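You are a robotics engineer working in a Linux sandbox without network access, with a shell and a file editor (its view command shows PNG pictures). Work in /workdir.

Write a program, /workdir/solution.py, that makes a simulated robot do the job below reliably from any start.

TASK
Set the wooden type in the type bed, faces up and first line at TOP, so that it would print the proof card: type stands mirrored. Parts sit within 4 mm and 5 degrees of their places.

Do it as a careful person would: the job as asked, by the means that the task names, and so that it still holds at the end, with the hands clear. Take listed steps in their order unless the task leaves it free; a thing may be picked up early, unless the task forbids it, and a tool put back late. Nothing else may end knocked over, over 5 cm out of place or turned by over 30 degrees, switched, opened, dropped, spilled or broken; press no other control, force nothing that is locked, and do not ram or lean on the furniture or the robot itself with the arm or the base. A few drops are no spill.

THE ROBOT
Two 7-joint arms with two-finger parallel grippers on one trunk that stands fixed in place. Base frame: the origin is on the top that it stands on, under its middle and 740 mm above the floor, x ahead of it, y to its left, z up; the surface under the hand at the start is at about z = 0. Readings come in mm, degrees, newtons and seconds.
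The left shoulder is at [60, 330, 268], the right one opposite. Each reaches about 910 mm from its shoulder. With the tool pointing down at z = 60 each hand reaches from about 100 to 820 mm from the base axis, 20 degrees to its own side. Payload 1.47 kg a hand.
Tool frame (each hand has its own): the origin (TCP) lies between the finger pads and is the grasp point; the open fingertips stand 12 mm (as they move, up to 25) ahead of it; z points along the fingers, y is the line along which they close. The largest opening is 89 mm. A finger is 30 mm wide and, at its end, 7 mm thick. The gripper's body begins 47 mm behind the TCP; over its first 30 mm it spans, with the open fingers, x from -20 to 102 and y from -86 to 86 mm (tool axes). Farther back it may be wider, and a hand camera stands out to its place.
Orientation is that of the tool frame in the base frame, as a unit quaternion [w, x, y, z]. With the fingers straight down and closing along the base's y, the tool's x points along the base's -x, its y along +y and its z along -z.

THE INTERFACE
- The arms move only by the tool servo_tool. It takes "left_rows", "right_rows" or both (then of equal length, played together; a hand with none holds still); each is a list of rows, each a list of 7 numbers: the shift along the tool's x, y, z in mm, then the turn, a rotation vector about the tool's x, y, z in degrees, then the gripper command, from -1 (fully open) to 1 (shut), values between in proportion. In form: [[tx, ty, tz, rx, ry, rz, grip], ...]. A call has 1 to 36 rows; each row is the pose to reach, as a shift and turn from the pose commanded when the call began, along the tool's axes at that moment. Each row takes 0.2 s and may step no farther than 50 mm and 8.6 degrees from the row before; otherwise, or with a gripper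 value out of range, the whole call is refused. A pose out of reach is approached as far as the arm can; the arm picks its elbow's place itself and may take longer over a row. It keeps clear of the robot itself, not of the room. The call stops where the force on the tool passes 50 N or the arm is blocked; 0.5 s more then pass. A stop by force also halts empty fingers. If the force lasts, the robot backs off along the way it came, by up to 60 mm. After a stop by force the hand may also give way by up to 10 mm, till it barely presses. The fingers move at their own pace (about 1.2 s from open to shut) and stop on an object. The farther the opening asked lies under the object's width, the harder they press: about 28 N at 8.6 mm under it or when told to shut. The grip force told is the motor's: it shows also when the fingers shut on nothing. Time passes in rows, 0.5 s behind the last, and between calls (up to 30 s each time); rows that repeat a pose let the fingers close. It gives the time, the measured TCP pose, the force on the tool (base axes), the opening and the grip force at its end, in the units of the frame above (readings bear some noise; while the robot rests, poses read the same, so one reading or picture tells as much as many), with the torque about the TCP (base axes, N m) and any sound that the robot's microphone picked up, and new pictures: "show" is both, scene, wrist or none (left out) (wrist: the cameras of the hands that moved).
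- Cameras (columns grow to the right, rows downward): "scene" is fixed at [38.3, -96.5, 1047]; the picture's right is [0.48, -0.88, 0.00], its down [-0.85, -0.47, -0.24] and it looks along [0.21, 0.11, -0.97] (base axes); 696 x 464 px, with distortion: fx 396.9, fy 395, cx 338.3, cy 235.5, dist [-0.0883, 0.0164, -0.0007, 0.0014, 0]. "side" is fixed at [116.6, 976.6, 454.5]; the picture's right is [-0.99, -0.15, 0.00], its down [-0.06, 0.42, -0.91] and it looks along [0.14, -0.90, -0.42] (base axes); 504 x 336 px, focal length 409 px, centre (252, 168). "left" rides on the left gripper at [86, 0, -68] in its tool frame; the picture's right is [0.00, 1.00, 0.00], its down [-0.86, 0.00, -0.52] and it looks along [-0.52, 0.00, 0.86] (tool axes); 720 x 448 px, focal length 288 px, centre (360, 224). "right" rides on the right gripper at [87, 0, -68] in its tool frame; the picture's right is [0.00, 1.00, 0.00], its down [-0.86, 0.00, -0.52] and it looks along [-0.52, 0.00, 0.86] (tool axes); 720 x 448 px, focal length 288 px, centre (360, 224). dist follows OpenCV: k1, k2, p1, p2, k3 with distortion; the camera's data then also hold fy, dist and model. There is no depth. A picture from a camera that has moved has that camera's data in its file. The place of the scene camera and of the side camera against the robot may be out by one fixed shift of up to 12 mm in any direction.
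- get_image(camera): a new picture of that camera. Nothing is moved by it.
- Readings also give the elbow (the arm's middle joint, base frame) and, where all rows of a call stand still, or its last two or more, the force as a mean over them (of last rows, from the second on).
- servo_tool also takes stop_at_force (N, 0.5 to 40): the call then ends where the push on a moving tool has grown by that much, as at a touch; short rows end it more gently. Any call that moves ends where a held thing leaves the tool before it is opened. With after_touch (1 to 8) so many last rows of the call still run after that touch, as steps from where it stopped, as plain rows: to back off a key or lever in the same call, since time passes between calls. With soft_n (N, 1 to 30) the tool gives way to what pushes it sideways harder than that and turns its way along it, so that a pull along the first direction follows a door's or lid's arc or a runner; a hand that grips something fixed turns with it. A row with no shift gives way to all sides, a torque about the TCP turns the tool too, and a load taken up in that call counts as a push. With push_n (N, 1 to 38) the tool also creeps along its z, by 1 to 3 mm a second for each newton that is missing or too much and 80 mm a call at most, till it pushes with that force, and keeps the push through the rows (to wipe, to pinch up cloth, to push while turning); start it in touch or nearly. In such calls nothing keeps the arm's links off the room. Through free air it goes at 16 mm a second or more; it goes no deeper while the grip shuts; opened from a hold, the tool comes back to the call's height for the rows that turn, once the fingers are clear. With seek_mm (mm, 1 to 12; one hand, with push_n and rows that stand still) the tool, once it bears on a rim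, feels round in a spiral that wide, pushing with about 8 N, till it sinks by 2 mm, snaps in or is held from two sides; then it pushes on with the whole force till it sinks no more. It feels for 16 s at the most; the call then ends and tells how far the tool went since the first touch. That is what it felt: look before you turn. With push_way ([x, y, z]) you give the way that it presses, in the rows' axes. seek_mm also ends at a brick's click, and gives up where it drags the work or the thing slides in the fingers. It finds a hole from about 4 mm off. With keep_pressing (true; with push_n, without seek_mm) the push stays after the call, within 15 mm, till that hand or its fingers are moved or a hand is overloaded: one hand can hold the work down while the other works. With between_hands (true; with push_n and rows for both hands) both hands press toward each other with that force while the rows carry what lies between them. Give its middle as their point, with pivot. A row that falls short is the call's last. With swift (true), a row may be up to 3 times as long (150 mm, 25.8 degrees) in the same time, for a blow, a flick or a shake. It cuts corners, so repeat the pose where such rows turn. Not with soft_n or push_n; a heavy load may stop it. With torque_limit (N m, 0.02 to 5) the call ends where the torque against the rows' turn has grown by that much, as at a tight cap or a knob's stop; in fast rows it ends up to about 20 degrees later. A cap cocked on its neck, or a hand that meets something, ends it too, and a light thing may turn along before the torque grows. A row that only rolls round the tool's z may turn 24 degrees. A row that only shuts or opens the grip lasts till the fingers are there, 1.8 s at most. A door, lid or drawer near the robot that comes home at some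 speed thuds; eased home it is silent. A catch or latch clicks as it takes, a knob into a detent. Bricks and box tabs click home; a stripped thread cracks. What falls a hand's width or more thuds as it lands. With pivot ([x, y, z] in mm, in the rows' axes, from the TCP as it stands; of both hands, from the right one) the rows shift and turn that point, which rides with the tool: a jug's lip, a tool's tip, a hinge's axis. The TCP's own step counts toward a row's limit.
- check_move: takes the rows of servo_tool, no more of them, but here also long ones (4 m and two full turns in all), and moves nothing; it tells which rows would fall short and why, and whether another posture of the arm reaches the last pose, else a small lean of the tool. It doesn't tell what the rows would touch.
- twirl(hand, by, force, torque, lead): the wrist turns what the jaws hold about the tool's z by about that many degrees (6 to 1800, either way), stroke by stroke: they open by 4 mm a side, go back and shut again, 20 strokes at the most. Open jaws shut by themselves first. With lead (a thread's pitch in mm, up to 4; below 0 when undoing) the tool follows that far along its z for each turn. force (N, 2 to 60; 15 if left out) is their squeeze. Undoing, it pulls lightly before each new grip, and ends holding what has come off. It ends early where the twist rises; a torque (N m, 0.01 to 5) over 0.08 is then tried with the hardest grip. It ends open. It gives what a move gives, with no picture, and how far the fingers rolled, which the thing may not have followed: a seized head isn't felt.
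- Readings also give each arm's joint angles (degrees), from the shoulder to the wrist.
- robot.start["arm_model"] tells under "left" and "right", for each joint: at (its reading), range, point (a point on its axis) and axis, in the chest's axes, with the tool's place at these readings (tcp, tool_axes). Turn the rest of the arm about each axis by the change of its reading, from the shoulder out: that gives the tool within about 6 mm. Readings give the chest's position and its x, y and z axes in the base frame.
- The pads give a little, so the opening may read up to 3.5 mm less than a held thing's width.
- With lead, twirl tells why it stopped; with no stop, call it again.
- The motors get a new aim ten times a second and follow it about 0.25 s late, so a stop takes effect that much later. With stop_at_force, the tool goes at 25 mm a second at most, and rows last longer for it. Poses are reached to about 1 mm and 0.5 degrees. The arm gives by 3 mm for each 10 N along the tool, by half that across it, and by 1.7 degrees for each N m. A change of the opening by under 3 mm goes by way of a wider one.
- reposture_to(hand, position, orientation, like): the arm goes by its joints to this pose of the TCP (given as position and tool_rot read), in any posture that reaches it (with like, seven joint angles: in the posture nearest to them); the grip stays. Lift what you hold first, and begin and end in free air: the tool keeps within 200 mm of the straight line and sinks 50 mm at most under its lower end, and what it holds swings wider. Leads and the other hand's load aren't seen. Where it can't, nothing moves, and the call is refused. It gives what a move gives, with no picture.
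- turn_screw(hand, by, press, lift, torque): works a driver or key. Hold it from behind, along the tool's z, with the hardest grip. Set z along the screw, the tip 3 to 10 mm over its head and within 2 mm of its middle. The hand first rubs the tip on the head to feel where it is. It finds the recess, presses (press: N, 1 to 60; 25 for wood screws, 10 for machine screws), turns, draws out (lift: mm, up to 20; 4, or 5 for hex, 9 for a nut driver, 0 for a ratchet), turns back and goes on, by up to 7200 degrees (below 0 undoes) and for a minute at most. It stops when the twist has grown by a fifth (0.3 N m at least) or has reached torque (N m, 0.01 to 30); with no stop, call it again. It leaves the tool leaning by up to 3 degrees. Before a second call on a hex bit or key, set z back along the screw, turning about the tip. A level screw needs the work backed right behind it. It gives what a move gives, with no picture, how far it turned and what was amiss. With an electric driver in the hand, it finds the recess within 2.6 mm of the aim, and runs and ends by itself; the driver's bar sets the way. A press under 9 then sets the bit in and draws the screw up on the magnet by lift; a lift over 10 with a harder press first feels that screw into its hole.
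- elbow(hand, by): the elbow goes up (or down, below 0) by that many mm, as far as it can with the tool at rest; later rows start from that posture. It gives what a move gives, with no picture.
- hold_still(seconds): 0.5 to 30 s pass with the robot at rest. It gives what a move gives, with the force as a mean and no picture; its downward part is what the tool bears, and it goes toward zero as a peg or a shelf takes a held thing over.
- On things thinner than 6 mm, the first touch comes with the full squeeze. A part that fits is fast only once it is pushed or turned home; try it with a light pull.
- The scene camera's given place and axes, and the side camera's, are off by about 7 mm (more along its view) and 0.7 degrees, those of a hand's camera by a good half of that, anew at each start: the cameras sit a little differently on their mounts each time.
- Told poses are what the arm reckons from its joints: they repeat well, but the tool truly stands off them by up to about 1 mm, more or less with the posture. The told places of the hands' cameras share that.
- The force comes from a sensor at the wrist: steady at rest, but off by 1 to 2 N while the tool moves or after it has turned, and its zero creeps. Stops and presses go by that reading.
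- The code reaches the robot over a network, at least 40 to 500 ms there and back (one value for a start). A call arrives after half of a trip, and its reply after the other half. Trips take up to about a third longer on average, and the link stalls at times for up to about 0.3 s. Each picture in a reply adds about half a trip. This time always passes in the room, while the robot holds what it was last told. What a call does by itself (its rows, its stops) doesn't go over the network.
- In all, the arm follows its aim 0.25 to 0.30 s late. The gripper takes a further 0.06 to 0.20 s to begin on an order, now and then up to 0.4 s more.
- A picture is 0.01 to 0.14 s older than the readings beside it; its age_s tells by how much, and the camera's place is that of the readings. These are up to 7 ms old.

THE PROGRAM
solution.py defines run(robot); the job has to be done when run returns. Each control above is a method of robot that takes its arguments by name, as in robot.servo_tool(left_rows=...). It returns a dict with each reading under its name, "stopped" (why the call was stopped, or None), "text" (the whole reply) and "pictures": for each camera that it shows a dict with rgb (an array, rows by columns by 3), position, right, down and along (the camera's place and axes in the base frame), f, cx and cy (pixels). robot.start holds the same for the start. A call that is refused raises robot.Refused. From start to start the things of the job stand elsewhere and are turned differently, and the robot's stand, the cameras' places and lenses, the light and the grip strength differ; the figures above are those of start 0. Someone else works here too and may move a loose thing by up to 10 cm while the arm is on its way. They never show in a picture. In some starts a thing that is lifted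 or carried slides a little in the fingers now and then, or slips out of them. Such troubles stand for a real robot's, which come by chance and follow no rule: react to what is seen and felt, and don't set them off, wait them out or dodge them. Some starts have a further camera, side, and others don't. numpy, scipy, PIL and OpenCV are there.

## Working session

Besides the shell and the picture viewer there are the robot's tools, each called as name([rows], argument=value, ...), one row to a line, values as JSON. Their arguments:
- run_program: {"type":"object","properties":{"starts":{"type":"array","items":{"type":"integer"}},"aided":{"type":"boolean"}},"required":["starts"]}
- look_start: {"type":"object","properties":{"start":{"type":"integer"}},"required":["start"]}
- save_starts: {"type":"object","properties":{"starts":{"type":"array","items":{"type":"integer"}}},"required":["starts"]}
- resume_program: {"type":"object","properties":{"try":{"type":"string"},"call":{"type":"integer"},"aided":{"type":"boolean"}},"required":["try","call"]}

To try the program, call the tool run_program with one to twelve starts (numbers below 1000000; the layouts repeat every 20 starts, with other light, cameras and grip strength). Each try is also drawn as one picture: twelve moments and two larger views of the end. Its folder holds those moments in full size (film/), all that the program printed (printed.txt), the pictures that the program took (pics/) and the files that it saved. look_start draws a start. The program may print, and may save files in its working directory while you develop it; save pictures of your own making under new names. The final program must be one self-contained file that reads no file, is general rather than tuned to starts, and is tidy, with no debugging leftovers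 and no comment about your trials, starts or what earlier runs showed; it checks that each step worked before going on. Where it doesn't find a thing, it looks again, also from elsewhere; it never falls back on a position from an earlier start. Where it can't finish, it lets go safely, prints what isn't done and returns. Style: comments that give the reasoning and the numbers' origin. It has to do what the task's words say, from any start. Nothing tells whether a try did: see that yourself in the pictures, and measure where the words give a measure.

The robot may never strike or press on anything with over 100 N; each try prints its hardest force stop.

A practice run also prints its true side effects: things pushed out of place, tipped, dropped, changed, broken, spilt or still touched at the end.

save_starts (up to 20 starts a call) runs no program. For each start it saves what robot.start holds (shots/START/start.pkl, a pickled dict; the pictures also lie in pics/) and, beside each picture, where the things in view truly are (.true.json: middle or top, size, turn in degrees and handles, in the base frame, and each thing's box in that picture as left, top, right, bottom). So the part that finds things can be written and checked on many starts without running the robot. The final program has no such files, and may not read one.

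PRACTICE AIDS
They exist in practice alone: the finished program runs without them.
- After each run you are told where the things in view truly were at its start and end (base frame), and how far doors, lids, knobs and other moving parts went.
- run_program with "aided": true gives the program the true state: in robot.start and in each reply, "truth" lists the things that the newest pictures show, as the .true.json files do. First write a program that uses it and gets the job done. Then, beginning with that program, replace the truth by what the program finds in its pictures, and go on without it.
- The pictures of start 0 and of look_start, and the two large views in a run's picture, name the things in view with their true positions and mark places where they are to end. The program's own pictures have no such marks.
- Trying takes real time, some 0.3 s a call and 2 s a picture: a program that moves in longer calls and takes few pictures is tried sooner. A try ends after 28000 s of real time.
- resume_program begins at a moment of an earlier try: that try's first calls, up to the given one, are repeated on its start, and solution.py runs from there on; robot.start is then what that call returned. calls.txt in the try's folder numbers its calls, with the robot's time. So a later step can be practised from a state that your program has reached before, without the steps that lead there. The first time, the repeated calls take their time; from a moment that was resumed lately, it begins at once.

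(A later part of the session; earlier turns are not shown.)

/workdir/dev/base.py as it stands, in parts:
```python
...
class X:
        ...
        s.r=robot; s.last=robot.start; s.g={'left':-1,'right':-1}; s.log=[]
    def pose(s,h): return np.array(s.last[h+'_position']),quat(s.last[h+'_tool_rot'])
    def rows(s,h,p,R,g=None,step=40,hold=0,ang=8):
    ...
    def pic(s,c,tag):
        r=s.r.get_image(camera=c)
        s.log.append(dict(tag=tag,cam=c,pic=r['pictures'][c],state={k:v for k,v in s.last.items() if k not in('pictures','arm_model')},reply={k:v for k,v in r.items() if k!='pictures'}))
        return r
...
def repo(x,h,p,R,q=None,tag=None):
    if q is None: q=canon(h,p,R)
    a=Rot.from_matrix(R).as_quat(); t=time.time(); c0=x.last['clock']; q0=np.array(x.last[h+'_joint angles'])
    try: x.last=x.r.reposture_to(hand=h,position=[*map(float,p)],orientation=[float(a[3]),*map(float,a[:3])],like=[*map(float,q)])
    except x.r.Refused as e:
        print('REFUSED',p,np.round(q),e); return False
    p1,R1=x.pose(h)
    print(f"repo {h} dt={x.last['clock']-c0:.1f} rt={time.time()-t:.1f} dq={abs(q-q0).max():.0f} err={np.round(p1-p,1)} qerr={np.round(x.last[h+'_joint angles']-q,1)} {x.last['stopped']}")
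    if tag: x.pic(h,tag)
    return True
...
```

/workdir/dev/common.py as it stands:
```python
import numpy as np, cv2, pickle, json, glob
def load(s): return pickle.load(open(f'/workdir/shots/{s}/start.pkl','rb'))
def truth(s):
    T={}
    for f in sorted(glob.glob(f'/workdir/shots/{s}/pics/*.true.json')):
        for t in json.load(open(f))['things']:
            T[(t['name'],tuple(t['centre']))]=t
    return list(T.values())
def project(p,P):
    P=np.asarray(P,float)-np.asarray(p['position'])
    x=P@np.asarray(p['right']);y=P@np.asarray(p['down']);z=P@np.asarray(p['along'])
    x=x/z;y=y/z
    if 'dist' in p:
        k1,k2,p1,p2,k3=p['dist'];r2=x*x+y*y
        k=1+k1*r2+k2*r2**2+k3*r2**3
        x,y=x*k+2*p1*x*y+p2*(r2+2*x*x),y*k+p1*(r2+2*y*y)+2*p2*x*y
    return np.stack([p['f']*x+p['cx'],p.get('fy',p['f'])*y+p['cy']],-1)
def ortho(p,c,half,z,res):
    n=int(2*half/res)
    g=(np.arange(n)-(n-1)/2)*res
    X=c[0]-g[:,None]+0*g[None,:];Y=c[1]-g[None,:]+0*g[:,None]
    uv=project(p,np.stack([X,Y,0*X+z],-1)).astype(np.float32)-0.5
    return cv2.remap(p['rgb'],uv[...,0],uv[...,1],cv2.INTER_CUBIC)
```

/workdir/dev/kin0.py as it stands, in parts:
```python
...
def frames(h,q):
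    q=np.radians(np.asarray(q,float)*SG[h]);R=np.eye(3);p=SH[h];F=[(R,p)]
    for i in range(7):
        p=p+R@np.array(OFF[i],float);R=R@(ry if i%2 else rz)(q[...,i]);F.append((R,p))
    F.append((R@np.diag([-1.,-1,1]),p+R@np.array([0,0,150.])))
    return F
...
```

```bash
mkdir -p /workdir/src; cd /workdir/src; cat > 1_things.py <<'E'
"""Set wooden type in the type bed so that it would print the proof card.

The card is read, the bed and the loose blocks are found, and every line is
filled in mirrored order from its two ends inward.  A block is gripped across
its body, so that the fingers stand over the bars between the lines.  A slot is
under 1 mm wider than a block, about as much as the arm's joints stick, so the
block goes in as a person would put it in: tilted, one edge against a wall,
then upright.  Blocks that can't be gripped that way where they lie (beside
the robot or the card, or fallen over) are first moved to open table.

Lengths are in mm and angles in degrees, in the base frame unless said otherwise.
"""
from functools import cache, cached_property
from itertools import product

import cv2
import numpy as np
from scipy.spatial.transform import Rotation

# ---------------------------------------------------------------- the things
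# Sizes are measured on the things themselves: outlines in close pictures,
# heights by touch, a block's depth by the opening of the fingers.

# A block's frame: origin in the middle of its wooden body, z out of the face,
# y toward the head of the letter, x along the line.
WIDTH = {'A': 35, 'C': 33, 'E': 26, 'F': 25, 'H': 32, 'I': 14, 'R': 31, 'T': 29, 'W': 47, '*': 39}
DEPTH, BODY, RELIEF = 37.0, 21.0, 2.0
# Outlines of the raised faces, mirrored as they stand on the blocks ('*' is the
# heart).  Rings run anticlockwise round the ink; '|' begins a counter.
FACES = {
    'A': '-4.5,16 -15.5,-16 -8.1,-16 -6.2,-10.4 6.2,-10.4 8.1,-16 15.5,-16 4.5,16 | 0,7 3.8,-4.2 -3.8,-4.2',
    'C': '-1.5,16 -5.9,15.2 -9.5,13.2 -12.9,9.5 -14.4,5.1 -7.1,5.1 -4.4,7.9 -1.3,9 3.1,8.1 5.2,6.3 6.7,3 7,-1.1 '
         '5.8,-5.2 3.2,-7.9 0.6,-8.8 -3.2,-8.4 -7.3,-5 -14.4,-5 -12.9,-9.4 -9.2,-13.3 -5,-15.4 0.1,-16 4.7,-15.1 '
         '8,-13.3 10.5,-11.1 13.2,-6.7 14.4,0.1 13.3,6.4 10.6,11 8,13.3 2.6,15.7',
    'E': '-11,16 -11,9.8 2.5,9.8 2.5,3.1 -9.6,3.1 -9.6,-2.8 2.5,-2.8 2.5,-9.8 -11,-9.8 -11,-16 11,-16 11,16',
    'F': '-10.5,16 -10.5,9.8 2.7,9.8 2.7,3 -7.2,3 -7.2,-3 2.7,-3 2.7,-16 10.5,-16 10.5,16',
    'H': '-14,16 -14,-16 -6.2,-16 -6.2,-3 6.2,-3 6.2,-16 14,-16 14,16 6.2,16 6.2,3.4 -6.2,3.4 -6.2,16',
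    'I': '-3.9,16 -3.9,-16 3.9,-16 3.9,16',
    'R': '-10.4,13 -13,8.9 -13.3,3.5 -11.7,0.2 -9.6,-1.7 -6,-3.5 -13.5,-16 -4.5,-16 2.6,-4 5,-4 5,-16 13.4,-16 '
         '13.4,16 -2.2,16 -7.3,14.9 | -4.4,7.8 -1.8,9.5 5,9.5 5,1.6 -2.8,1.9 -4.9,4.6',
    'T': '-12.5,16 -12.5,9.8 -4,9.8 -4,-16 4,-16 4,9.8 12.5,9.8 12.5,16',
    'W': '-21.5,16 -13.8,-16 -4.8,-16 0,3.5 4.8,-16 13.8,-16 21.5,16 13.7,16 9.3,-6 4.1,16 -4.1,16 -9.4,-6 -13.8,16',
    '*': '11.7,14.9 8.4,15.3 5.9,14.9 2.7,13.1 0,10 -2.7,13.1 -5.9,14.9 -8.4,15.3 -11.7,14.9 -14.6,13 -17,9.9 '
         '-17.5,6.2 -16.7,3.1 -14.7,0 -4.5,-9.9 0,-15.6 4.5,-9.9 14.7,0 16.7,3.1 17.5,6.2 17,9.9 14.6,13',
}

# The bed's frame: origin on the table under the middle line, y toward TOP,
# x to the right as TOP is read.
BED_HALF_WIDTH, BED_FOOT, BED_HEAD = 104.0, -101.7, 112.0
FLOOR_Z, RIM_Z = 6.0, 14.0
LINE_Y = (61.0, 0.0, -61.0)
SLOT_WIDTH = 38.0
SLOT_SPARE = 4.0            # a slot is this much longer than its line of type

# The card's frame: origin in the middle of its lower edge, x as it is read,
# y level and to its back.  It shows the lines enlarged.
CARD_HALF_WIDTH, CARD_DEPTH, CARD_HEIGHT, CARD_SLOPE = 150.0, 163.0, 213.0, 62.0
PROOF_SCALE = 1.27
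PROOF_LINES = (192.0, 115.5, 38.5)      # middles of the lines, up the slope

X, Y, Z = np.eye(3)


def turn(axis, degrees):
    """Rotation matrices about the x, y or z axis (0, 1, 2), one for each angle."""
    a = np.radians(degrees)
    i, j = (axis + 1) % 3, (axis + 2) % 3
    m = np.zeros(np.shape(a) + (3, 3))
    m[..., axis, axis] = 1
    m[..., i, i] = m[..., j, j] = np.cos(a)
    m[..., j, i] = np.sin(a)
    m[..., i, j] = -np.sin(a)
    return m


def from_rotvec(degrees):
    return Rotation.from_rotvec(degrees, degrees=True).as_matrix()


def to_rotvec(matrix):
    return Rotation.from_matrix(matrix).as_rotvec(degrees=True)


def wrap(degrees):
    return (degrees + 180) % 360 - 180


def heading(v):
    return np.degrees(np.arctan2(v[1], v[0]))


def norm(v):
    return np.linalg.norm(v, axis=-1)


def unit(v):
    return v / np.maximum(norm(v), 1e-9)[..., None]


class Pose:
    """A rigid frame: its axes are the columns of R, its origin is p."""

    def __init__(self, R=np.eye(3), p=(0, 0, 0)):
        self.R, self.p = np.array(R, float), np.array(p, float)

    @classmethod
    def flat(cls, x, y, z=0.0, yaw=0.0):
        return cls(turn(2, yaw), (x, y, z))

    @classmethod
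    def step(cls, six):
        """From a shift and a rotation vector."""
        return cls(from_rotvec(six[3:6]), six[:3])

    def __matmul__(self, other):
        return Pose(self.R @ other.R, self.R @ other.p + self.p)

    def __call__(self, points):
        return np.asarray(points) @ self.R.T + self.p

    def shifted(self, by):
        return Pose(self.R, self.p + by)

    def gap(self, other):
        """Distance and angle to another pose."""
        return norm(self.p - other.p), norm(to_rotvec(self.R.T @ other.R))

    @property
    def inv(self):
        return Pose(self.R.T, -self.R.T @ self.p)

    @property
    def yaw(self):
        return heading(self.R[:, 0])


def box_distance(pose, half, points):
    """Signed distance of points from a box."""
    d = abs(pose.inv(points)) - half
    return norm(np.maximum(d, 0)) + np.minimum(d.max(-1), 0)


def box_hides(pose, half, eye, points):
    """Whether a box stands between the eye and each point."""
    start = pose.inv(eye)
    way = pose.inv(points) - start + 1e-9
    a, b = (-half - start) / way, (half - start) / way
    enter, leave = np.minimum(a, b).max(-1), np.maximum(a, b).min(-1)
    return (enter < leave) & (enter < 1) & (leave > 0)


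def half_size(sort):
    return np.array([WIDTH[sort], DEPTH, BODY]) / 2


@cache
def rings(sort):
    return [np.array([pair.split(',') for pair in ring.split()], float) for ring in FACES[sort].split('|')]


def slot_length(line):
    return sum(WIDTH[sort] for sort in line) + SLOT_SPARE


class Block:
    """One piece of type as last seen; grain is the size of a pixel on it."""

    def __init__(self, sort, pose, grain=0.0, score=1.0):
        self.sort, self.pose, self.grain, self.score = sort, pose, grain, score

    @property
    def half(self):
        return half_size(self.sort)

    @property
    def box(self):
        """Pose and half size of the box round body and raised face."""
        return self.pose @ Pose(p=Z * RELIEF / 2), self.half + Z * RELIEF / 2

    @property
    def face_up(self):
        return self.pose.R[2, 2] > 0.99


E
cat > 2_vision.py <<'E'
# ------------------------------------------------------------------- seeing

# Mixes of red, green and blue that are zero on anything grey.  INK is also
# about zero on wood, and PINE on ink.  BROWN falls from the bed's frame to its
# steel floor, whether that shines or lies in shadow.
INK, PINE, WARM, BROWN, LIGHT = (1, -2, 1), (0, 1, -1), (1, 0, -1), (0.6, 0, -1), (1, 1, 1)


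def sample(image, uv, outside=0.0):
    """Values of an image at fractional pixel places."""
    flat = np.nan_to_num(uv, nan=-9).clip(-9, 9999).astype(np.float32).reshape(-1, uv.shape[-2], 2)
    return cv2.remap(image, flat, None, cv2.INTER_LINEAR, borderValue=outside).reshape(uv.shape[:-1])


def grid(half_x, half_y, cell):
    """Points of a frame's plane z = 0 laid out as a picture, x right and y up."""
    nx, ny = round(half_x / cell), round(half_y / cell)
    x, y = np.meshgrid(np.arange(-nx, nx + 1.0), np.arange(ny, -ny - 1.0, -1))
    return np.stack([x, y, 0 * x], -1) * cell


class View:
    """A picture with its camera; mount is a correction in the camera's axes."""

    def __init__(self, picture, mount=Pose()):
        axes = np.array([picture['right'], picture['down'], picture['along']], float).T
        self.told = Pose(Rotation.from_matrix(axes).as_matrix(), picture['position'])
        self.pose = self.told @ mount
        self.focal = np.array([picture['f'], picture.get('fy', picture['f'])])
        self.centre = np.array([picture['cx'], picture['cy']]) - 0.5
        self.dist = np.array(picture.get('dist', np.zeros(5)), float)
        self.raw = np.asarray(picture['rgb'])
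        self.size = np.array(self.raw.shape[1::-1])
        self._mixes = {}

    @cached_property
    def rgb(self):
        """The picture without its colour cast: table, steel and robot are grey."""
        rgb = self.raw.astype(np.float32)
        few = cv2.blur(rgb, (5, 5))[::4, ::4].reshape(-1, 3)
        few = few[(few.min(1) > 40) & (few.max(1) < 245)]
        gain = np.ones(3, np.float32)
        for spread in (1.3, 1.12):
            grey = few[(few * gain).max(1) < spread * (few * gain).min(1)]
            if len(grey) > 100:
                gain = np.median(grey.mean(1, keepdims=True) / grey, axis=0)
        return cv2.GaussianBlur(rgb * gain, (0, 0), 0.7)

    def mix(self, weights):
        if weights not in self._mixes:
            self._mixes[weights] = self.rgb @ np.float32(weights)
        return self._mixes[weights]

    def share(self, weights):
        """A mix relative to the brightness, damped where it is nearly black."""
        return self.mix(weights) / (self.mix(LIGHT) + 30)

    def pixels(self, local):
        """Where points given in the camera's axes show."""
        xy = local[..., :2] / np.maximum(local[..., 2:], 1e-3)
        if self.dist.any():
            k1, k2, p1, p2, k3 = self.dist
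            x, y = xy[..., 0], xy[..., 1]
            r2 = np.minimum(x * x + y * y, 4)
            k = 1 + r2 * (k1 + r2 * (k2 + r2 * k3))
            xy = np.stack([x * k + 2 * p1 * x * y + p2 * (r2 + 2 * x * x),
                           y * k + 2 * p2 * x * y + p1 * (r2 + 2 * y * y)], -1)
        return xy * self.focal + self.centre

    def project(self, points):
        return self.pixels(self.pose.inv(points))

    def inside(self, uv, margin=3):
        return ((uv >= margin) & (uv <= self.size - 1 - margin)).all(-1)

    def rays(self, uv):
        xy = (np.asarray(uv, float).reshape(-1, 1, 2) - self.centre) / self.focal
        xy = cv2.undistortPoints(xy, np.eye(3), self.dist)[:, 0]
        return np.c_[xy, np.ones(len(xy))] @ self.pose.R.T

    def on_level(self, uv, z):
        """The points at height z that these pixels show."""
        rays = self.rays(uv)
        return self.pose.p + rays * ((z - self.pose.p[2]) / np.minimum(rays[:, 2:], -1e-3))

    def grain(self, point):
        """The longer side of a pixel on a level face at this point."""
        way = point - self.pose.p
        return (way @ self.pose.R[:, 2]) / self.focal[0] * norm(way) / max(-way[2], 1)

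    @cached_property
    def ink_spots(self):
        """Pixels of each red patch.  Ink has a share of 0.2 to 0.5, wood under 0.05."""
        count, labels, stats, _ = cv2.connectedComponentsWithStats((self.share(INK) > 0.13).astype(np.uint8))
        spots = []
        for k in range(1, count):
            left, top, width, height, area = stats[k]
            if 12 < area < 15000:
                rows, columns = np.nonzero(labels[top:top + height, left:left + width] == k)
                spots.append(np.c_[columns + left, rows + top])
        return spots


# Faces are compared on a patch that holds the widest one in any turn.
PATCH_HALF, PATCH_CELL, PATCH_TURNS = 30.0, 1.25, np.arange(0, 360, 5)
PATCH = grid(PATCH_HALF, PATCH_HALF, PATCH_CELL)


def draw(polygons, shape, fine=4):
    """How much of each pixel the polygons cover; a polygon inside another is a hole."""
    canvas = np.zeros((shape[0] * fine, shape[1] * fine), np.uint8)
    cv2.fillPoly(canvas, [np.round(((p + 0.5) * fine - 0.5) * 16).astype(np.int32) for p in polygons], 255, shift=4)
    return cv2.resize(canvas, shape[::-1], interpolation=cv2.INTER_AREA).astype(np.float32) / 255


def draw_face(sort, pose):
    cells = [(pose(np.c_[r, 0 * r[:, 0]])[:, :2] * (1, -1) + PATCH_HALF) / PATCH_CELL for r in rings(sort)]
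    return draw(cells, PATCH.shape[:2])


@cache
def ink_middle(sort):
    cover = draw_face(sort, Pose())
    return (PATCH * cover[..., None]).sum((0, 1)) / cover.sum()


@cache
def face_patterns(blur):
    """Every face in every turn about the middle of its ink, ready to be correlated."""
    patterns = []
    for sort, yaw in product(WIDTH, PATCH_TURNS):
        cover = draw_face(sort, Pose.flat(0, 0, yaw=yaw) @ Pose(p=-ink_middle(sort)))
        cover = cv2.GaussianBlur(cover, (0, 0), blur / PATCH_CELL).ravel()
        patterns.append(unit(cover - cover.mean()))
    return np.array(patterns).reshape(len(WIDTH), len(PATCH_TURNS), -1)


def match_spot(view, spot, place, blur):
    """Correlate one red patch with all faces; place maps a face's plane into the room.

    Gives the scores by sort and turn, and the middle of the ink in that plane.
    """
    alone = np.zeros(view.raw.shape[:2], np.float32)
    alone[spot[:, 1], spot[:, 0]] = 1
    alone = cv2.dilate(alone, np.ones((5, 5))) * view.mix(INK).clip(0)
    patch = sample(alone, view.project(place(PATCH)))
    middle = (PATCH * patch[..., None]).sum((0, 1)) / (patch.sum() + 1e-6)
    patch = sample(alone, view.project(place(PATCH + middle)))
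    patch = cv2.GaussianBlur(patch, (0, 0), 0.6).ravel()
    return face_patterns(blur) @ unit(patch - patch.mean()), middle


class Relief:
    """Points round a flat shape with upright walls, which lies left of its rings.

    Its colour ends at the foot of a wall that faces the eye, else at the top.
    """

    def __init__(self, outline, foot, top, spacing, corner, mix):
        points, tangents = [], []
        for ring in outline:
            for a, b in zip(ring, np.roll(ring, -1, 0)):
                free = max(norm(b - a) - 2 * corner, 0)
                count = int(free / spacing) + 1
                for along in (np.arange(count) + 0.5) / count * free - free / 2:
                    points.append([*((a + b) / 2 + unit(b - a) * along), top])
                    tangents.append([*unit(b - a), 0])
        self.points, self.tangents = np.array(points), np.array(tangents)
        self.outward = np.cross(self.tangents, Z)
        self.drop, self.mix = top - foot, mix

    def edges(self, eye):
        facing = ((eye - self.points) * self.outward).sum(1) > 0
        return self.points - np.outer(facing, Z * self.drop), self.tangents, self.outward


class Body:
    """Points on the outline that a block's wooden body shows to the eye."""
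    mix = PINE

    def __init__(self, sort):
        self.half = half_size(sort)

    def edges(self, eye):
        found = []
        for i, j, si, sj in product(range(3), range(3), (1, -1), (1, -1)):
            # Side i is seen and side j isn't.  The raised face hides the far edge of the top.
            if i != j and si * eye[i] > self.half[i] and sj * eye[j] <= self.half[j]:
                if i == 2 and si > 0 and sj * eye[j] < -0.4 * eye[2]:
                    continue
                a, b, along = np.eye(3)[[i, j, 3 - i - j]]
                found += [((si * a + sj * b + t * along) * self.half, along, si * a + sj * b)
                          for t in np.linspace(-0.8, 0.8, 10)]
        return np.array(found).reshape(-1, 3, 3).transpose(1, 0, 2)


@cache
def face_relief(sort):
    return Relief(rings(sort), BODY / 2, BODY / 2 + RELIEF, 2.0, 1.5, INK)


def rectangle(x0, x1, y0, y1):
    return np.array([(x0, y0), (x1, y0), (x1, y1), (x0, y1)])


def slot_rings(lines):
    return [rectangle(-slot_length(line) / 2, slot_length(line) / 2, y - SLOT_WIDTH / 2, y + SLOT_WIDTH / 2)[::-1]
            for line, y in zip(lines, LINE_Y)]


def find_edges(view, shape, pose, hidden, reach):
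    """Search across a shape's outline for where its colour falls fastest.

    pose is the shape's in the camera's axes and reach is in pixels.  Gives the
    shape's points, where they were found, the way searched and the count tried.
    """
    points, tangents, outward = shape.edges(pose.inv.p)
    uv = view.pixels(pose(points))
    keep = view.inside(uv, reach + 2)
    for box in hidden:
        keep &= ~box_hides(*box, view.pose.p, (view.pose @ pose)(points))
    points, tangents, outward, uv = points[keep], tangents[keep], outward[keep], uv[keep]
    if not len(points):
        return points, uv, uv, 0
    across = unit(view.pixels(pose(points + 0.1 * tangents)) - uv)[:, ::-1] * (1, -1)
    across *= np.sign(((view.pixels(pose(points + 0.1 * outward)) - uv) * across).sum(1, keepdims=True))
    steps = np.arange(-reach - 1.5, reach + 1.6, 0.5)
    profile = sample(view.mix(shape.mix), uv[:, None] + steps[:, None] * across[:, None])
    fall = profile[:, :-4] - profile[:, 4:]
    k = fall[:, 1:-1].argmax(1) + 1
    before, peak, after = (fall[np.arange(len(k)), k + d] for d in (-1, 0, 1))
    offset = steps[k + 2] + 0.25 * (after - before) / np.maximum(2 * peak - before - after, 1e-6)
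    good = (peak > 4) & (peak >= before) & (peak >= after)      # grain alone stays under 4 levels
    return points[good], (uv + offset[:, None] * across)[good], across[good], len(points)


def fit_edges(parts, poses, spread, reaches):
    """Fit numbers x, expected at 0 within spread, so that outlines meet edges.

    parts lists (view, shape, boxes that hide it) and poses(x) gives each shape's
    pose in its camera's axes.  Gives x and, for each part, the share of its
    outline that has an edge within a pixel.
    """
    spread = np.array(spread, float)
    x = np.zeros(len(spread))

    def misses(x, found):
        return [((part[0].pixels(pose(points)) - uv) * across).sum(1)
                for part, pose, (points, uv, across, _) in zip(parts, poses(x), found)]

    for reach in reaches:
        found = [find_edges(view, shape, pose, hidden, reach) for (view, shape, hidden), pose in zip(parts, poses(x))]
        miss = np.concatenate(misses(x, found))
        slope = np.array([(np.concatenate(misses(x + d, found)) - miss) / 0.01 for d in 0.01 * np.eye(len(x))]).T
        step = 0 * x
        for scale in (reach, reach / 2, reach / 4, reach / 4):      # Cauchy weights shed false edges
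            weighted = slope.T / (1 + ((miss + slope @ step) / scale) ** 2)
            step = -np.linalg.solve(weighted @ slope + np.diag(spread ** -2), weighted @ miss + x / spread ** 2)
        x += step
    return x, [(abs(m) < 1).sum() / max(f[3], 1) for m, f in zip(misses(x, found), found)]


def face_score(view, sort, pose):
    """Correlation of the picture's ink with this face at this pose, over the block's top."""
    top = BODY / 2 + RELIEF / 2
    w, d, _ = half_size(sort)
    corners = view.project(pose(np.c_[rectangle(-w, w, -d, d), np.full(4, top)]))
    if not view.inside(corners, 0).all():
        return 0.0
    low, high = np.floor(corners.min(0)).astype(int), np.ceil(corners.max(0)).astype(int) + 1
    seen = view.mix(INK)[low[1]:high[1], low[0]:high[0]]
    covers = [draw([view.project(pose(np.c_[r, np.full(len(r), top + h)])) - low for r in rings(sort)], seen.shape)
              for h in (-RELIEF / 2, RELIEF / 2)]
    cover = cv2.GaussianBlur(np.maximum(0.6 * covers[0], covers[1]), (0, 0), 1.1)       # the walls are darker
    area = draw([corners - low], seen.shape) > 0.5
    if area.sum() < 20:
        return 0.0
    return float(unit(seen[area] - seen[area].mean()) @ unit(cover[area] - cover[area].mean()))


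def fit_block(view, sort, pose, spread=(4, 4, 1e-3, 1e-3, 1e-3, 8), reaches=(3, 2, 1.5), hidden=()):
    """Refine a block's pose; spread says how free it is along and about its own axes."""
    local = view.pose.inv @ pose
    parts = [(view, face_relief(sort), ()), (view, Body(sort), hidden)]
    x, _ = fit_edges(parts, lambda x: [local @ Pose.step(x)] * 2, spread, reaches)
    pose = pose @ Pose.step(x)
    return Block(sort, pose, view.grain(pose.p), face_score(view, sort, pose))


def find_blocks(view, card, bed):
    """The blocks that stand face up in a picture, on the table or in a slot."""
    blocks = []
    for spot in view.ink_spots:
        if not view.inside(spot, 2).all():
            continue
        ground = FLOOR_Z if over_bed(bed, view.on_level(spot.mean(0), FLOOR_Z + BODY)[0]) else 0.0
        points = view.on_level(spot, ground + BODY + RELIEF * 0.75)
        place = Pose(p=points.mean(0))
        grain = view.grain(place.p)
        if not 12 < norm(points - place.p).max() < 34 or grain > 5:
            continue
        if card_distance(card, np.linspace(view.pose.p, place.p, 200)).min() < 0:
            continue
        scores, middle = match_spot(view, spot, place, int(np.clip(round(1.1 * grain), 1, 3)))
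        tried = []
        while len(tried) < 3 and scores.max() > max([0.75] + [t[0] - 0.04 for t in tried]):
            i, j = np.unravel_index(scores.argmax(), scores.shape)
            sort, yaw = list(WIDTH)[i], PATCH_TURNS[j]
            pose = Pose.flat(*(place.p + middle)[:2], ground + BODY / 2, yaw) @ Pose(p=-ink_middle(sort))
            # Edges are only worth fitting where a stroke (8 mm) is several pixels wide.
            block = fit_block(view, sort, pose) if grain < 1.8 else Block(sort, pose, grain, scores[i, j])
            tried.append((scores[i, j], block))
            scores[i, abs(wrap(PATCH_TURNS - yaw)) < 40] = 0
        best = max((block for _, block in tried), key=lambda b: b.score, default=None)
        if best and best.score > 0.85:
            blocks.append(best)
    return blocks


def bed_box(bed):
    return (bed @ Pose(p=(0, (BED_HEAD + BED_FOOT) / 2, 0)),
            np.array([BED_HALF_WIDTH, (BED_HEAD - BED_FOOT) / 2, RIM_Z]))


def over_bed(bed, point, margin=0.0):
    return box_distance(*bed_box(bed), point * (1, 1, 0)) < margin


def find_bed(view, lines, around, reach, turns):
    """The bed's pose within reach of a guess, to about 2 mm, or None.

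    It is the brown frame with three grey slots; the white word marks its TOP.
    """
    cell, half = 2.5, 160.0
    uv = view.project(around(grid(reach + half, reach + half, cell) + Z * RIM_Z))
    brown = sample(view.share(WARM).clip(0, 0.12), uv, 0.04)
    outline = [rectangle(-BED_HALF_WIDTH, BED_HALF_WIDTH, BED_FOOT, BED_HEAD)] + slot_rings(lines)
    side = 2 * round(half / cell) + 1
    found = []
    for yaw in turns:
        pattern = draw([(r @ turn(2, yaw)[:2, :2].T * (1, -1) + half) / cell for r in outline], (side, side))
        _, score, _, (column, row) = cv2.minMaxLoc(cv2.matchTemplate(brown, pattern, cv2.TM_CCOEFF_NORMED))
        pose = around @ Pose.flat(column * cell - reach, reach - row * cell, yaw=yaw)
        head, foot = (sample(view.rgb[..., 2], view.project(pose(grid(24, 5, 2) + (0, y, RIM_Z)))).mean()
                      for y in (BED_HEAD - 15, BED_FOOT + 11))
        if head > 1.15 * foot:
            found.append((score, pose))
    score, pose = max(found, key=lambda f: f[0], default=(0, None))
    return pose if score > 0.55 else None


def bed_relief(lines):
    return Relief(slot_rings(lines), FLOOR_Z, RIM_Z, 4.0, 7.0, BROWN)


def card_distance(card, points):
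    """Distance from the wedge that the card and its stand fill (too small beside its corners)."""
    x, y, z = np.moveaxis(card.inv(points), -1, 0)
    slope = np.radians(CARD_SLOPE)
    profile = np.maximum.reduce([z * np.cos(slope) - y * np.sin(slope), y - CARD_DEPTH, z - CARD_HEIGHT, -y])
    side = abs(x) - CARD_HALF_WIDTH
    return np.hypot(profile.clip(0), side.clip(0)) + np.minimum(np.maximum(profile, side), 0)


def card_face(card):
    return card @ Pose(turn(0, CARD_SLOPE))


def on_plane(plane, eye, rays):
    """Where rays meet a frame's plane z = 0, in that frame."""
    eye, rays = plane.inv(eye), rays @ plane.R
    return eye - rays * (eye[2] / np.minimum(rays[:, 2:], -1e-3))


def printed_spots(view):
    """Red patches on pale paper, as against those on wood."""
    warm, light = view.share(WARM), view.mix(LIGHT)
    spots = []
    for spot in view.ink_spots:
        mask = np.zeros(light.shape, np.uint8)
        mask[spot[:, 1], spot[:, 0]] = 1
        ring = cv2.dilate(mask, np.ones((7, 7))) > cv2.dilate(mask, np.ones((3, 3)))
        if np.median(warm[ring]) < 0.1 and np.median(light[ring]) > 1.5 * np.median(light[mask > 0]):
            spots.append(spot)
    return spots


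def read_card(view):
    """The card's pose and its three lines, or None unless all of them can be read."""
    spots = printed_spots(view)
    if len(spots) < 3:
        return None
    pixels = np.vstack(spots)
    rays = view.rays(pixels[::len(pixels) // 700 + 1])

    def on_lines(yaw, distance):
        """How well the ink keeps to the three lines if the card stands so."""
        card = Pose.flat(0, 0, yaw=yaw) @ Pose(p=Y * distance)
        up = on_plane(card_face(card), view.pose.p, rays)[:, 1:2]
        return np.clip((16 * PROOF_SCALE + 2 - abs(up - PROOF_LINES).min(1)) / 5, -1, 1).sum(), yaw, distance, card

    # The card faces the robot from somewhere within its reach.
    _, yaw, distance, _ = max(on_lines(a, d) for a, d in product(range(-150, -29, 4), range(200, 800, 6)))
    *_, card = max(on_lines(yaw + a, distance + d) for a, d in product(np.arange(-4, 4.1, 0.5), range(-20, 21)))
    face = card_face(card)
    letters = [[], [], []]
    for spot in view.ink_spots:
        points = on_plane(face, view.pose.p, view.rays(spot))
        middle = (points.min(0) + points.max(0)) / 2
        line = abs(middle[1] - PROOF_LINES).argmin()
        if abs(middle[1] - PROOF_LINES[line]) < 10 and 30 < np.ptp(points[:, 1]) < 50:
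            # Print is the mirror image of type, so the patch is taken from right to left.
            scores, _ = match_spot(view, spot, lambda p: face(middle + p * (-PROOF_SCALE, PROOF_SCALE, 0)), 1)
            if scores[:, 0].max() > 0.8:
                letters[line].append((middle[0], list(WIDTH)[scores[:, 0].argmax()]))
    # The lines are centred and closely set, so every letter implies the same
    # middle of the card, unless one is hidden or misread.
    middles = []
    for line in letters:
        line.sort()
        widths = np.array([WIDTH[sort] for _, sort in line]) * PROOF_SCALE
        middles += list([x for x, _ in line] - (widths.cumsum() - widths / 2 - widths.sum() / 2))
    if not all(letters) or np.ptp(middles) > 9:
        return None
    return card @ Pose(p=X * np.mean(middles)), tuple(''.join(sort for _, sort in line) for line in letters)


E
cat > /workdir/build.sh <<'E'
#!/bin/sh
cd /workdir; cat src/[1-9]_*.py > dev/sol.py
if [ "$1" = final ]; then cp dev/sol.py solution.py; elif [ "$1" = debug ]; then cat dev/sol.py src/debug.py > solution.py; fi
E
chmod +x /workdir/build.sh; /workdir/build.sh; cd ../dev; cat > t1.py <<'E'
from common import load,truth
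import sol,time,sys
from sol import *
np.set_printoptions(suppress=True,precision=1,linewidth=170)
def srt(t): return '*' if 'heart' in t['name'] else t['name'][7].upper()
if __name__=='__main__':
  LINES=('CRAFT','WITH*','HEART');beds={}
  for s in range(20):
    d=load(s);T=truth(s);tc=[t for t in T if 'card' in t['name']][0];TB=[t for t in T if 'block' in t['name']]
    card=Pose.flat(*tc['centre'][:2],0,tc['yaw'])@Pose(p=-81.5*Y)
    v=View(d['pictures']['scene']);t0=time.time();r=read_card(v);t1=time.time()
    bed=find_bed(v,LINES,Pose.flat(350,0),400,range(0,360,4));t2=time.time()
    print(s,r and (r[1],r[0].p-card.p,round(r[0].yaw-card.yaw,1)),bed and (bed.p,round(bed.yaw)),f'{t1-t0:.1f} {t2-t1:.1f}')
    beds[s]=bed and (*bed.p,bed.yaw)
    for c in ('scene','left','right'):
        v=View(d['pictures'][c]);B=find_blocks(v,card,bed or Pose());o=[];sc=[]
        for b in B:
            t=min(TB,key=lambda t:norm(b.pose.p-t['centre']));e=wrap(b.pose.yaw-t['yaw'])
            if b.sort in 'HI':e=(e+90)%180-90
            if norm(b.pose.p-t['centre'])>30 or srt(t)!=b.sort or abs(e)>8:o.append(f'{srt(t)}>{b.sort} d{norm(b.pose.p-t["centre"]):.0f} e{e:.0f} g{b.grain:.1f} s{b.score:.2f}')
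            else: sc.append(b.score)
        print('   ',c,len(sc),f'{min(sc,default=0):.2f} {np.median(sc or [0]):.2f}',o,end='')
    print()
  import pickle;pickle.dump(beds,open('beds.pkl','wb'))
E
python3 t1.py
```

```text
0 (('CRAFT', 'WITH*', 'HEART'), array([5.6, 4.5, 0. ]), np.float64(0.5)) (array([330. , 132.5,   0. ]), -88) 0.4 0.3
    scene 13 0.98 0.99 ['H>* d663 e-73 g4.6 s0.92', 'H>* d690 e87 g4.6 s0.93', 'H>* d560 e97 g4.3 s0.95']    left 6 0.96 0.98 []    right 5 0.97 0.98 ['H>F d545 e-13 g4.9 s0.91']
1 None (array([330. , 137.5,   0. ]), -88) 0.3 0.2
    scene 15 0.97 0.99 []    left 5 0.97 0.99 []    right 6 0.97 0.99 []
2 (('CRAFT', 'WITH*', 'HEART'), array([  1. , -16.2,   0. ]), np.float64(0.5)) (array([325. , -37.5,   0. ]), -88) 0.3 0.2
    scene 15 0.97 0.99 []    left 7 0.95 0.98 []    right 6 0.92 0.97 []
3 None (array([312.5, 127.5,   0. ]), -92) 0.3 0.2
    scene 14 0.97 0.99 ['T>R d116 e-81 g2.4 s0.91', 'T>H d135 e59 g2.3 s0.87', 'T>E d167 e109 g2.3 s0.95', 'T>A d137 e-71 g2.3 s0.96']    left 10 0.91 0.97 []    right 3 0.97 0.98 []
4 None (array([340., 140.,   0.]), 88) 0.3 0.3
    scene 14 0.96 0.99 ['A>I d15 e-25 g3.1 s0.98']    left 9 0.92 0.98 []    right 6 0.94 0.99 []
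5 (('CRAFT', 'WITH*', 'HEART'), array([7.1, 5.4, 0. ]), np.float64(0.5)) (array([332.5,  35. ,   0. ]), -92) 0.3 0.3
    scene 13 0.98 0.99 ['A>F d2 e174 g2.3 s0.92']    left 7 0.96 0.98 []    right 8 0.97 0.98 []
6 (('CRAFT', 'WITH*', 'HEART'), array([ 7.6, -6. ,  0. ]), np.float64(0.5)) (array([ 335. , -177.5,    0. ]), -92) 0.3 0.2
    scene 10 0.98 0.99 ['W>* d19 e-130 g3.0 s0.96', 'R>* d12 e51 g2.6 s0.96', 'C>* d537 e98 g2.8 s0.89']    left 4 0.98 0.99 []    right 4 0.92 0.98 []
7 None (array([330. , 157.5,   0. ]), -136) 0.0 0.3
    scene 15 0.98 0.99 []    left 7 0.97 0.99 []    right 7 0.98 0.99 []
8 (('CRAFT', 'WITH*', 'HEART'), array([ 10. , -12.9,   0. ]), np.float64(1.5)) (array([330.,  70.,   0.]), -88) 0.3 0.3
    scene 14 0.97 0.99 []    left 5 0.98 0.98 []    right 7 0.98 0.99 []
9 None (array([ 345., -190.,    0.]), -88) 0.3 0.2
    scene 11 0.98 0.99 ['T>T d31 e0 g2.3 s0.99', '*>I d23 e32 g2.1 s0.90', 'W>R d26 e156 g2.0 s0.86', 'R>* d28 e-123 g2.0 s0.91']    left 8 0.95 0.98 []    right 2 0.96 0.97 []
10 None (array([332.5,  95. ,   0. ]), -92) 0.3 0.2
    scene 14 0.99 0.99 ['*>* d17 e-9 g2.3 s0.98']    left 3 0.99 0.99 []    right 2 0.99 0.99 []
11 (('CRAFT', 'WITH*', 'HEART'), array([ -6. , -10.5,   0. ]), np.float64(0.5)) (array([320.,  20.,   0.]), -92) 0.3 0.3
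    scene 15 0.99 0.99 []    left 5 0.96 0.97 []    right 6 0.93 0.98 []
12 None (array([ 270. , -122.5,    0. ]), -92) 0.3 0.2
    scene 12 0.97 0.99 []    left 6 0.93 0.98 []    right 3 0.92 0.98 []
13 None (array([340. ,  47.5,   0. ]), -92) 0.3 0.2
    scene 14 0.99 0.99 []    left 7 0.96 0.98 []    right 10 0.96 0.98 []
14 None (array([320., -15.,   0.]), -88) 0.3 0.3
    scene 15 0.97 0.99 []    left 6 0.96 0.98 []    right 4 0.95 0.99 []
15 None (array([ 332.5, -175. ,    0. ]), -92) 0.4 0.3
    scene 15 0.98 0.99 []    left 5 0.99 0.99 []    right 4 0.98 0.99 []
16 (('CRAFT', 'WITH*', 'HEART'), array([10.4, -8.1,  0. ]), np.float64(0.5)) (array([332.5, -80. ,   0. ]), -88) 0.3 0.3
    scene 14 0.98 0.99 []    left 5 0.94 0.99 []    right 8 0.94 0.98 []
17 (('CRAFT', 'WITH*', 'HEART'), array([  7.6, -13.9,   0. ]), np.float64(1.5)) (array([330., -85.,   0.]), -88) 0.4 0.3
    scene 15 0.97 0.99 []    left 6 0.93 0.99 []    right 4 0.95 0.97 ['F>F d616 e80 g5.0 s0.88']
18 None (array([327.5,  32.5,   0. ]), -92) 0.3 0.3
    scene 15 0.96 0.99 []    left 7 0.97 0.99 []    right 5 0.96 0.98 []
19 None (array([320. , -72.5,   0. ]), -88) 0.3 0.3
    scene 14 0.99 0.99 ['A>* d12 e177 g2.8 s0.94']    left 0 0.00 0.00 ['H>I d21 e0 g1.2 s0.93']    right 6 0.95 0.99 []
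```

```bash
cd /workdir/src; cat > 3_arm.py <<'E'
# ---------------------------------------------------------------- the robot

# robot.start['arm_model'] with all joints turned to zero: each joint's offset
# from the one before.  They turn about z and y by turns.  The left arm is the
# right one mirrored, so its z joints read with the other sign.
SHOULDER = np.array([60.0, -330.0, 268.0])
JOINT_OFFSETS = np.array([(0, 0, 0), (0, 0, 0), (0, 0, 0), (52.5, 0, 293), (-77.5, 0, 342.5), (0, 0, 0), (-76, 0, 97)])
TOOL_LENGTH = 150.0
# The joints' ranges less a reserve: near an end the arm swings its elbow out by itself.
JOINT_RANGES = np.array([(-163, 163), (-108, 110), (-163, 163), (35, 177), (-163, 163), (8, 168), (-163, 163)])
FULL_OPENING = 89.0
FINGER_HALF_WIDTH = 15.0


def beads(*capsules):
    """Balls (x, y, z, radius) strung along capsules given as (from, to, radius)."""
    return np.array([(*p, r) for a, b, r in capsules
                     for p in np.linspace(a, b, int(np.ceil(norm(np.subtract(b, a)) / r)) + 1)], float)


# The right arm's links in their joints' frames, and the camera mast between
# the arms, from their silhouettes in the fixed cameras.
LINKS = {
    0: beads(((0, 0, -250), (0, 0, 0), 51), ((0, 0, -268), (0, 0, -268), 64), ((-60, 0, -232), (-85, 0, -232), 26)),
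    2: beads(((0, 72, 0), (0, 72, 125), 49), ((0, 0, 120), (0, 0, 230), 48)),
    4: beads(((0, 20, 0), (0, -75, 0), 47), ((-77, -70, 85), (-77, -70, 85), 46), ((-77, 0, 85), (-77, 0, 185), 45)),
    5: beads(((0, -40, -115), (0, -72, -80), 32), ((0, -72, -50), (0, -68, 0), 30)),
    6: beads(((0, -55, 0), (0, 22, 0), 39), ((-38, 10, 0), (-38, 10, 0), 40), ((-76, 0, 0), (-76, 0, 90), 39)),
}
MAST = beads(((0, 0, 10), (0, 0, 70), 45), ((-85, 0, 102), (48, 0, 102), 24), ((-15, 0, 110), (-150, 0, 740), 26))


def tip_ahead(opening):
    """How far the fingertips stand ahead of the TCP, by touching the table at these openings."""
    return np.interp(opening, (0, 18, 36, 49, 67, 89), (24.3, 25.0, 24.5, 23.1, 19.4, 12.3))


@cache
def hand_balls(opening):
    """Balls that fill the hand, in the tool's frame."""
    tip = tip_ahead(opening)
    parts = [((0, -25, -72), (0, 25, -72), 24), ((0, -20, -100), (0, 20, -100), 32), ((0, -8, -130), (0, 8, -130), 38),
             ((55, 0, -103), (55, 0, -103), 12), ((86, 0, -82), (86, 0, -82), 22)]
    for side in (1, -1):
        for thickness, back in ((7, 3.5), (7, 10), (12, 21), (13, 32)):
            x, y = FINGER_HALF_WIDTH - thickness / 2, side * (opening + thickness) / 2
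            parts.append(((-x, y, tip - back), (x, y, tip - back), thickness / 2))
        parts.append(((0, side * (opening / 2 + 10), tip - 48), (0, side * (opening / 2 + 25), -60), 16))
    return beads(*parts)


def carry(balls, R, p):
    """Balls moved by one frame or by a stack of frames."""
    centres = balls[:, :3] @ np.swapaxes(R, -1, -2) + p[..., None, :]
    return np.concatenate([centres, np.broadcast_to(balls[:, 3:], centres.shape[:-1] + (1,))], -1)


def ball_gap(a, b):
    a, b = a[..., :, None, :], b[..., None, :, :]
    return (norm(a[..., :3] - b[..., :3]) - a[..., 3] - b[..., 3]).min()


def pointing_down(yaw, pitch=0.0):
    """The tool's axes with its camera toward yaw; a pitch above 0 lowers the camera's side."""
    return turn(2, yaw) @ turn(0, 180) @ turn(1, -pitch)


def between(a, b, mm, degrees=8.0):
    """Poses on the straight way from a (left out) to b, in steps of at most this size."""
    distance, angle = a.gap(b)
    count = int(max(distance / mm, angle / degrees)) + 1
    rotvec = to_rotvec(a.R.T @ b.R)
    return [Pose(a.R @ from_rotvec(rotvec * t), a.p + (b.p - a.p) * t) for t in np.arange(1, count + 1) / count]


class Arm:
    """One arm: its geometry, and its moves in terms of poses in the base frame."""

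    def __init__(self, robot, name, readings):
        self.robot, self.name, self.readings = robot, name, readings
        self.side = 1 if name == 'left' else -1
        self.shoulder = SHOULDER * (1, -self.side, 1)
        self.signs = np.array([-self.side, 1] * 3 + [-self.side])
        self.links = {k: balls * (1, -self.side, 1, 1) for k, balls in LINKS.items()}
        self.aim = self.tool            # rows count from the commanded pose, which isn't told
        self.opening = FULL_OPENING
        self.mount = None               # how the camera really sits, once that is measured
        self.held = None                # the block in the fingers, with its pose in the tool's frame

    @property
    def tool(self):
        w, *xyz = self.readings[self.name + '_tool_rot']
        return Pose(Rotation.from_quat([*xyz, w]).as_matrix(), self.readings[self.name + '_position'])

    @property
    def width(self):
        return self.readings[self.name + '_width']

    @property
    def joints(self):
        return self.readings[self.name + '_joint angles'] * self.signs

    def link_balls(self, joints):
        R, p = np.eye(3), self.shoulder
        balls = {0: carry(self.links[0], R, p)}
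        for k, offset in enumerate(JOINT_OFFSETS, 1):
            p = p + R @ offset
            R = R @ turn(2 if k % 2 else 1, joints[..., k - 1])
            if k in self.links:
                balls[k] = carry(self.links[k], R, p)
        return balls

    def balls(self):
        """The whole arm as it stands."""
        tool = self.tool
        return np.vstack([*self.link_balls(self.joints).values(), carry(hand_balls(round(self.width)), tool.R, tool.p)])

    def postures(self, tools):
        """For each tool pose the joint angles with the elbow on top; NaN where it is out of reach.

        The last joint's angle fixes the wrist, and all else follows in closed
        form; the angle that leaves the elbow's axis level is taken.
        """
        q7 = np.arange(-180, 180, 3.0)
        R6 = np.array([t.R for t in tools])[:, None] @ turn(2, 180 - q7)
        wrist = np.array([t.p for t in tools])[:, None] - self.shoulder - R6 @ (JOINT_OFFSETS[6] + Z * TOOL_LENGTH)
        upper, fore = JOINT_OFFSETS[3:5]
        straight = np.arctan2(upper[0], upper[2]) - np.arctan2(fore[0], fore[2])
        with np.errstate(invalid='ignore'):
            q4 = straight + np.arccos((norm(wrist) ** 2 - upper @ upper - fore @ fore) / (2 * norm(upper) * norm(fore)))
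            in_forearm = upper @ turn(1, np.degrees(q4)) + fore
            in_hand = np.einsum('...ij,...i->...j', R6, wrist)
            q5 = np.arcsin(-in_hand[..., 1] / in_forearm[..., 0])
        q6 = (np.arctan2(in_forearm[..., 0] * np.cos(q5), in_forearm[..., 2])
              - np.arctan2(in_hand[..., 0], in_hand[..., 2]))
        R3 = R6 @ turn(1, -np.degrees(q6)) @ turn(2, -np.degrees(q5)) @ turn(1, -np.degrees(q4))
        # With the elbow's axis level, joint 3 is at zero and joints 1 and 2 can be read off the upper arm.
        q1 = np.arctan2(-R3[..., 0, 1], R3[..., 1, 1])
        q2 = np.arctan2(-R3[..., 2, 0], R3[..., 2, 2])
        joints = wrap(np.degrees(np.stack([q1, q2, 0 * q1, q4, q5, q6, 0 * q1 + np.radians(q7)], -1)))
        elbow_under = (np.cross(wrist, R3[..., 1])[..., 2] < 0) | np.isnan(q5)
        swing = np.where(elbow_under, 9, abs(R3[..., 2, 1]) + 0.02 * abs(q5))
        best = joints[np.arange(len(tools)), swing.argmin(1)]
        return np.where(swing.min(1, keepdims=True) < 0.15, best, np.nan)

    def to_polar(self, tool):
        """A pose as seen from the arm's column: reach, bearing, height, twist and lean (two numbers).

        Moving evenly in these numbers goes round the column and never turns the wrist past its end.
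        """
        way = tool.p - self.shoulder
        bearing = heading(way)
        R = turn(2, -bearing) @ tool.R
        lean = unit(np.cross(-Z, R[:, 2])) * np.degrees(np.arccos(min(-R[2, 2], 1)))
        twist = heading(from_rotvec(-lean) @ R[:, 0])
        q7 = np.nan_to_num(self.postures([tool])[0, 6])
        return np.array([norm(way[:2]), bearing, tool.p[2], wrap(twist + q7) - q7, *lean[:2]])

    def from_polar(self, reach, bearing, height, twist=0.0, lean_x=0.0, lean_y=0.0):
        R = turn(2, bearing)
        return Pose(R @ from_rotvec([lean_x, lean_y, 0]) @ pointing_down(twist),
                    self.shoulder * (1, 1, 0) + R @ (reach, 0, height))

    def polar_path(self, corners):
        """Poses through polar corners, well under a row's 50 mm and 8.6 degrees apart."""
        path = []
        for a, b in zip(corners, corners[1:]):
            d = b - a
            mm = norm(np.array([d[0], np.radians(d[1]) * max(a[0], b[0]), d[2]]))
            lean = np.radians(max(norm(a[4:]), norm(b[4:])))
            degrees = np.hypot(abs(d[1] + d[3]) + abs(d[1]) * lean, norm(d[4:]) * (1 + lean))
            if mm > 0.5 or degrees > 0.5:
                count = int(max(mm / 36, degrees / 7.8)) + 1
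                path += [self.from_polar(*(a + d * k / count)) for k in range(1, count + 1)]
                path.append(path[-1])       # the arm lags by a row and would cut the corner
        return path or [self.from_polar(*corners[-1])]

    def _rows(self, path):
        grip = float(np.clip(1 - 2 * self.opening / FULL_OPENING, -1, 1))
        return [[*step.p.tolist(), *to_rotvec(step.R).tolist(), grip] for step in (self.aim.inv @ t for t in path)]

    def _note(self, reply, aim):
        self.readings.update(reply)
        distance, angle = self.tool.gap(aim)
        arrived = not reply['stopped'] and distance < 6 and angle < 3
        self.aim = aim if arrived else self.tool
        return arrived

    def follow(self, path, **limits):
        """Run through tool poses; False if the arm was stopped or fell short."""
        while path:
            # A call has 36 rows, and past half a turn a rotation vector is ambiguous.
            count = next((k for k, t in enumerate(path[:36]) if self.aim.gap(t)[1] > 170), 36)
            part, path = path[:count], path[count:]
            reply = self.robot.servo_tool(**{self.name + '_rows': self._rows(part)}, **limits)
            if not self._note(reply, part[-1]):
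                return False
        return True

    def can_follow(self, path):
        """Whether the robot itself finds the path in reach and clear of its own body."""
        every = int(np.ceil(len(path) / 36))
        reply = self.robot.check_move(**{self.name + '_rows': self._rows(path[::-1][::every][::-1])})
        return 'fall short' not in reply['text']

    def go(self, tool, mm=25.0, degrees=8.0, **limits):
        return self.follow(between(self.aim, tool, mm, degrees) + [tool], **limits)

    def set_opening(self, opening):
        """Move the fingers; they take 0.2 s for 15 mm, and up to 0.6 s to begin."""
        self.opening = opening
        self.follow([self.aim] * 4)

    def raise_elbow(self):
        """Undo what the posture has drifted; only for use well above the table."""
        wanted = self.postures([self.aim])[0]
        if abs(wanted - self.joints).max() > 15:
            *xyz, w = Rotation.from_matrix(self.aim.R).as_quat().tolist()
            try:
                self._note(self.robot.reposture_to(hand=self.name, position=self.aim.p.tolist(), orientation=[w, *xyz],
                                                   like=(wanted * self.signs).tolist()), self.aim)
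            except self.robot.Refused:
                pass        # the present posture still serves, and every path is checked beforehand

    def picture(self):
        return View(self.robot.get_image(camera=self.name)['pictures'][self.name], self.mount or Pose())


E
cat > 4_job.py <<'E'
# ------------------------------------------------------------------ the job

TIP_HEIGHT = 10.0       # of the fingertips over a block's foot: 2 mm clear of the rim when it is home
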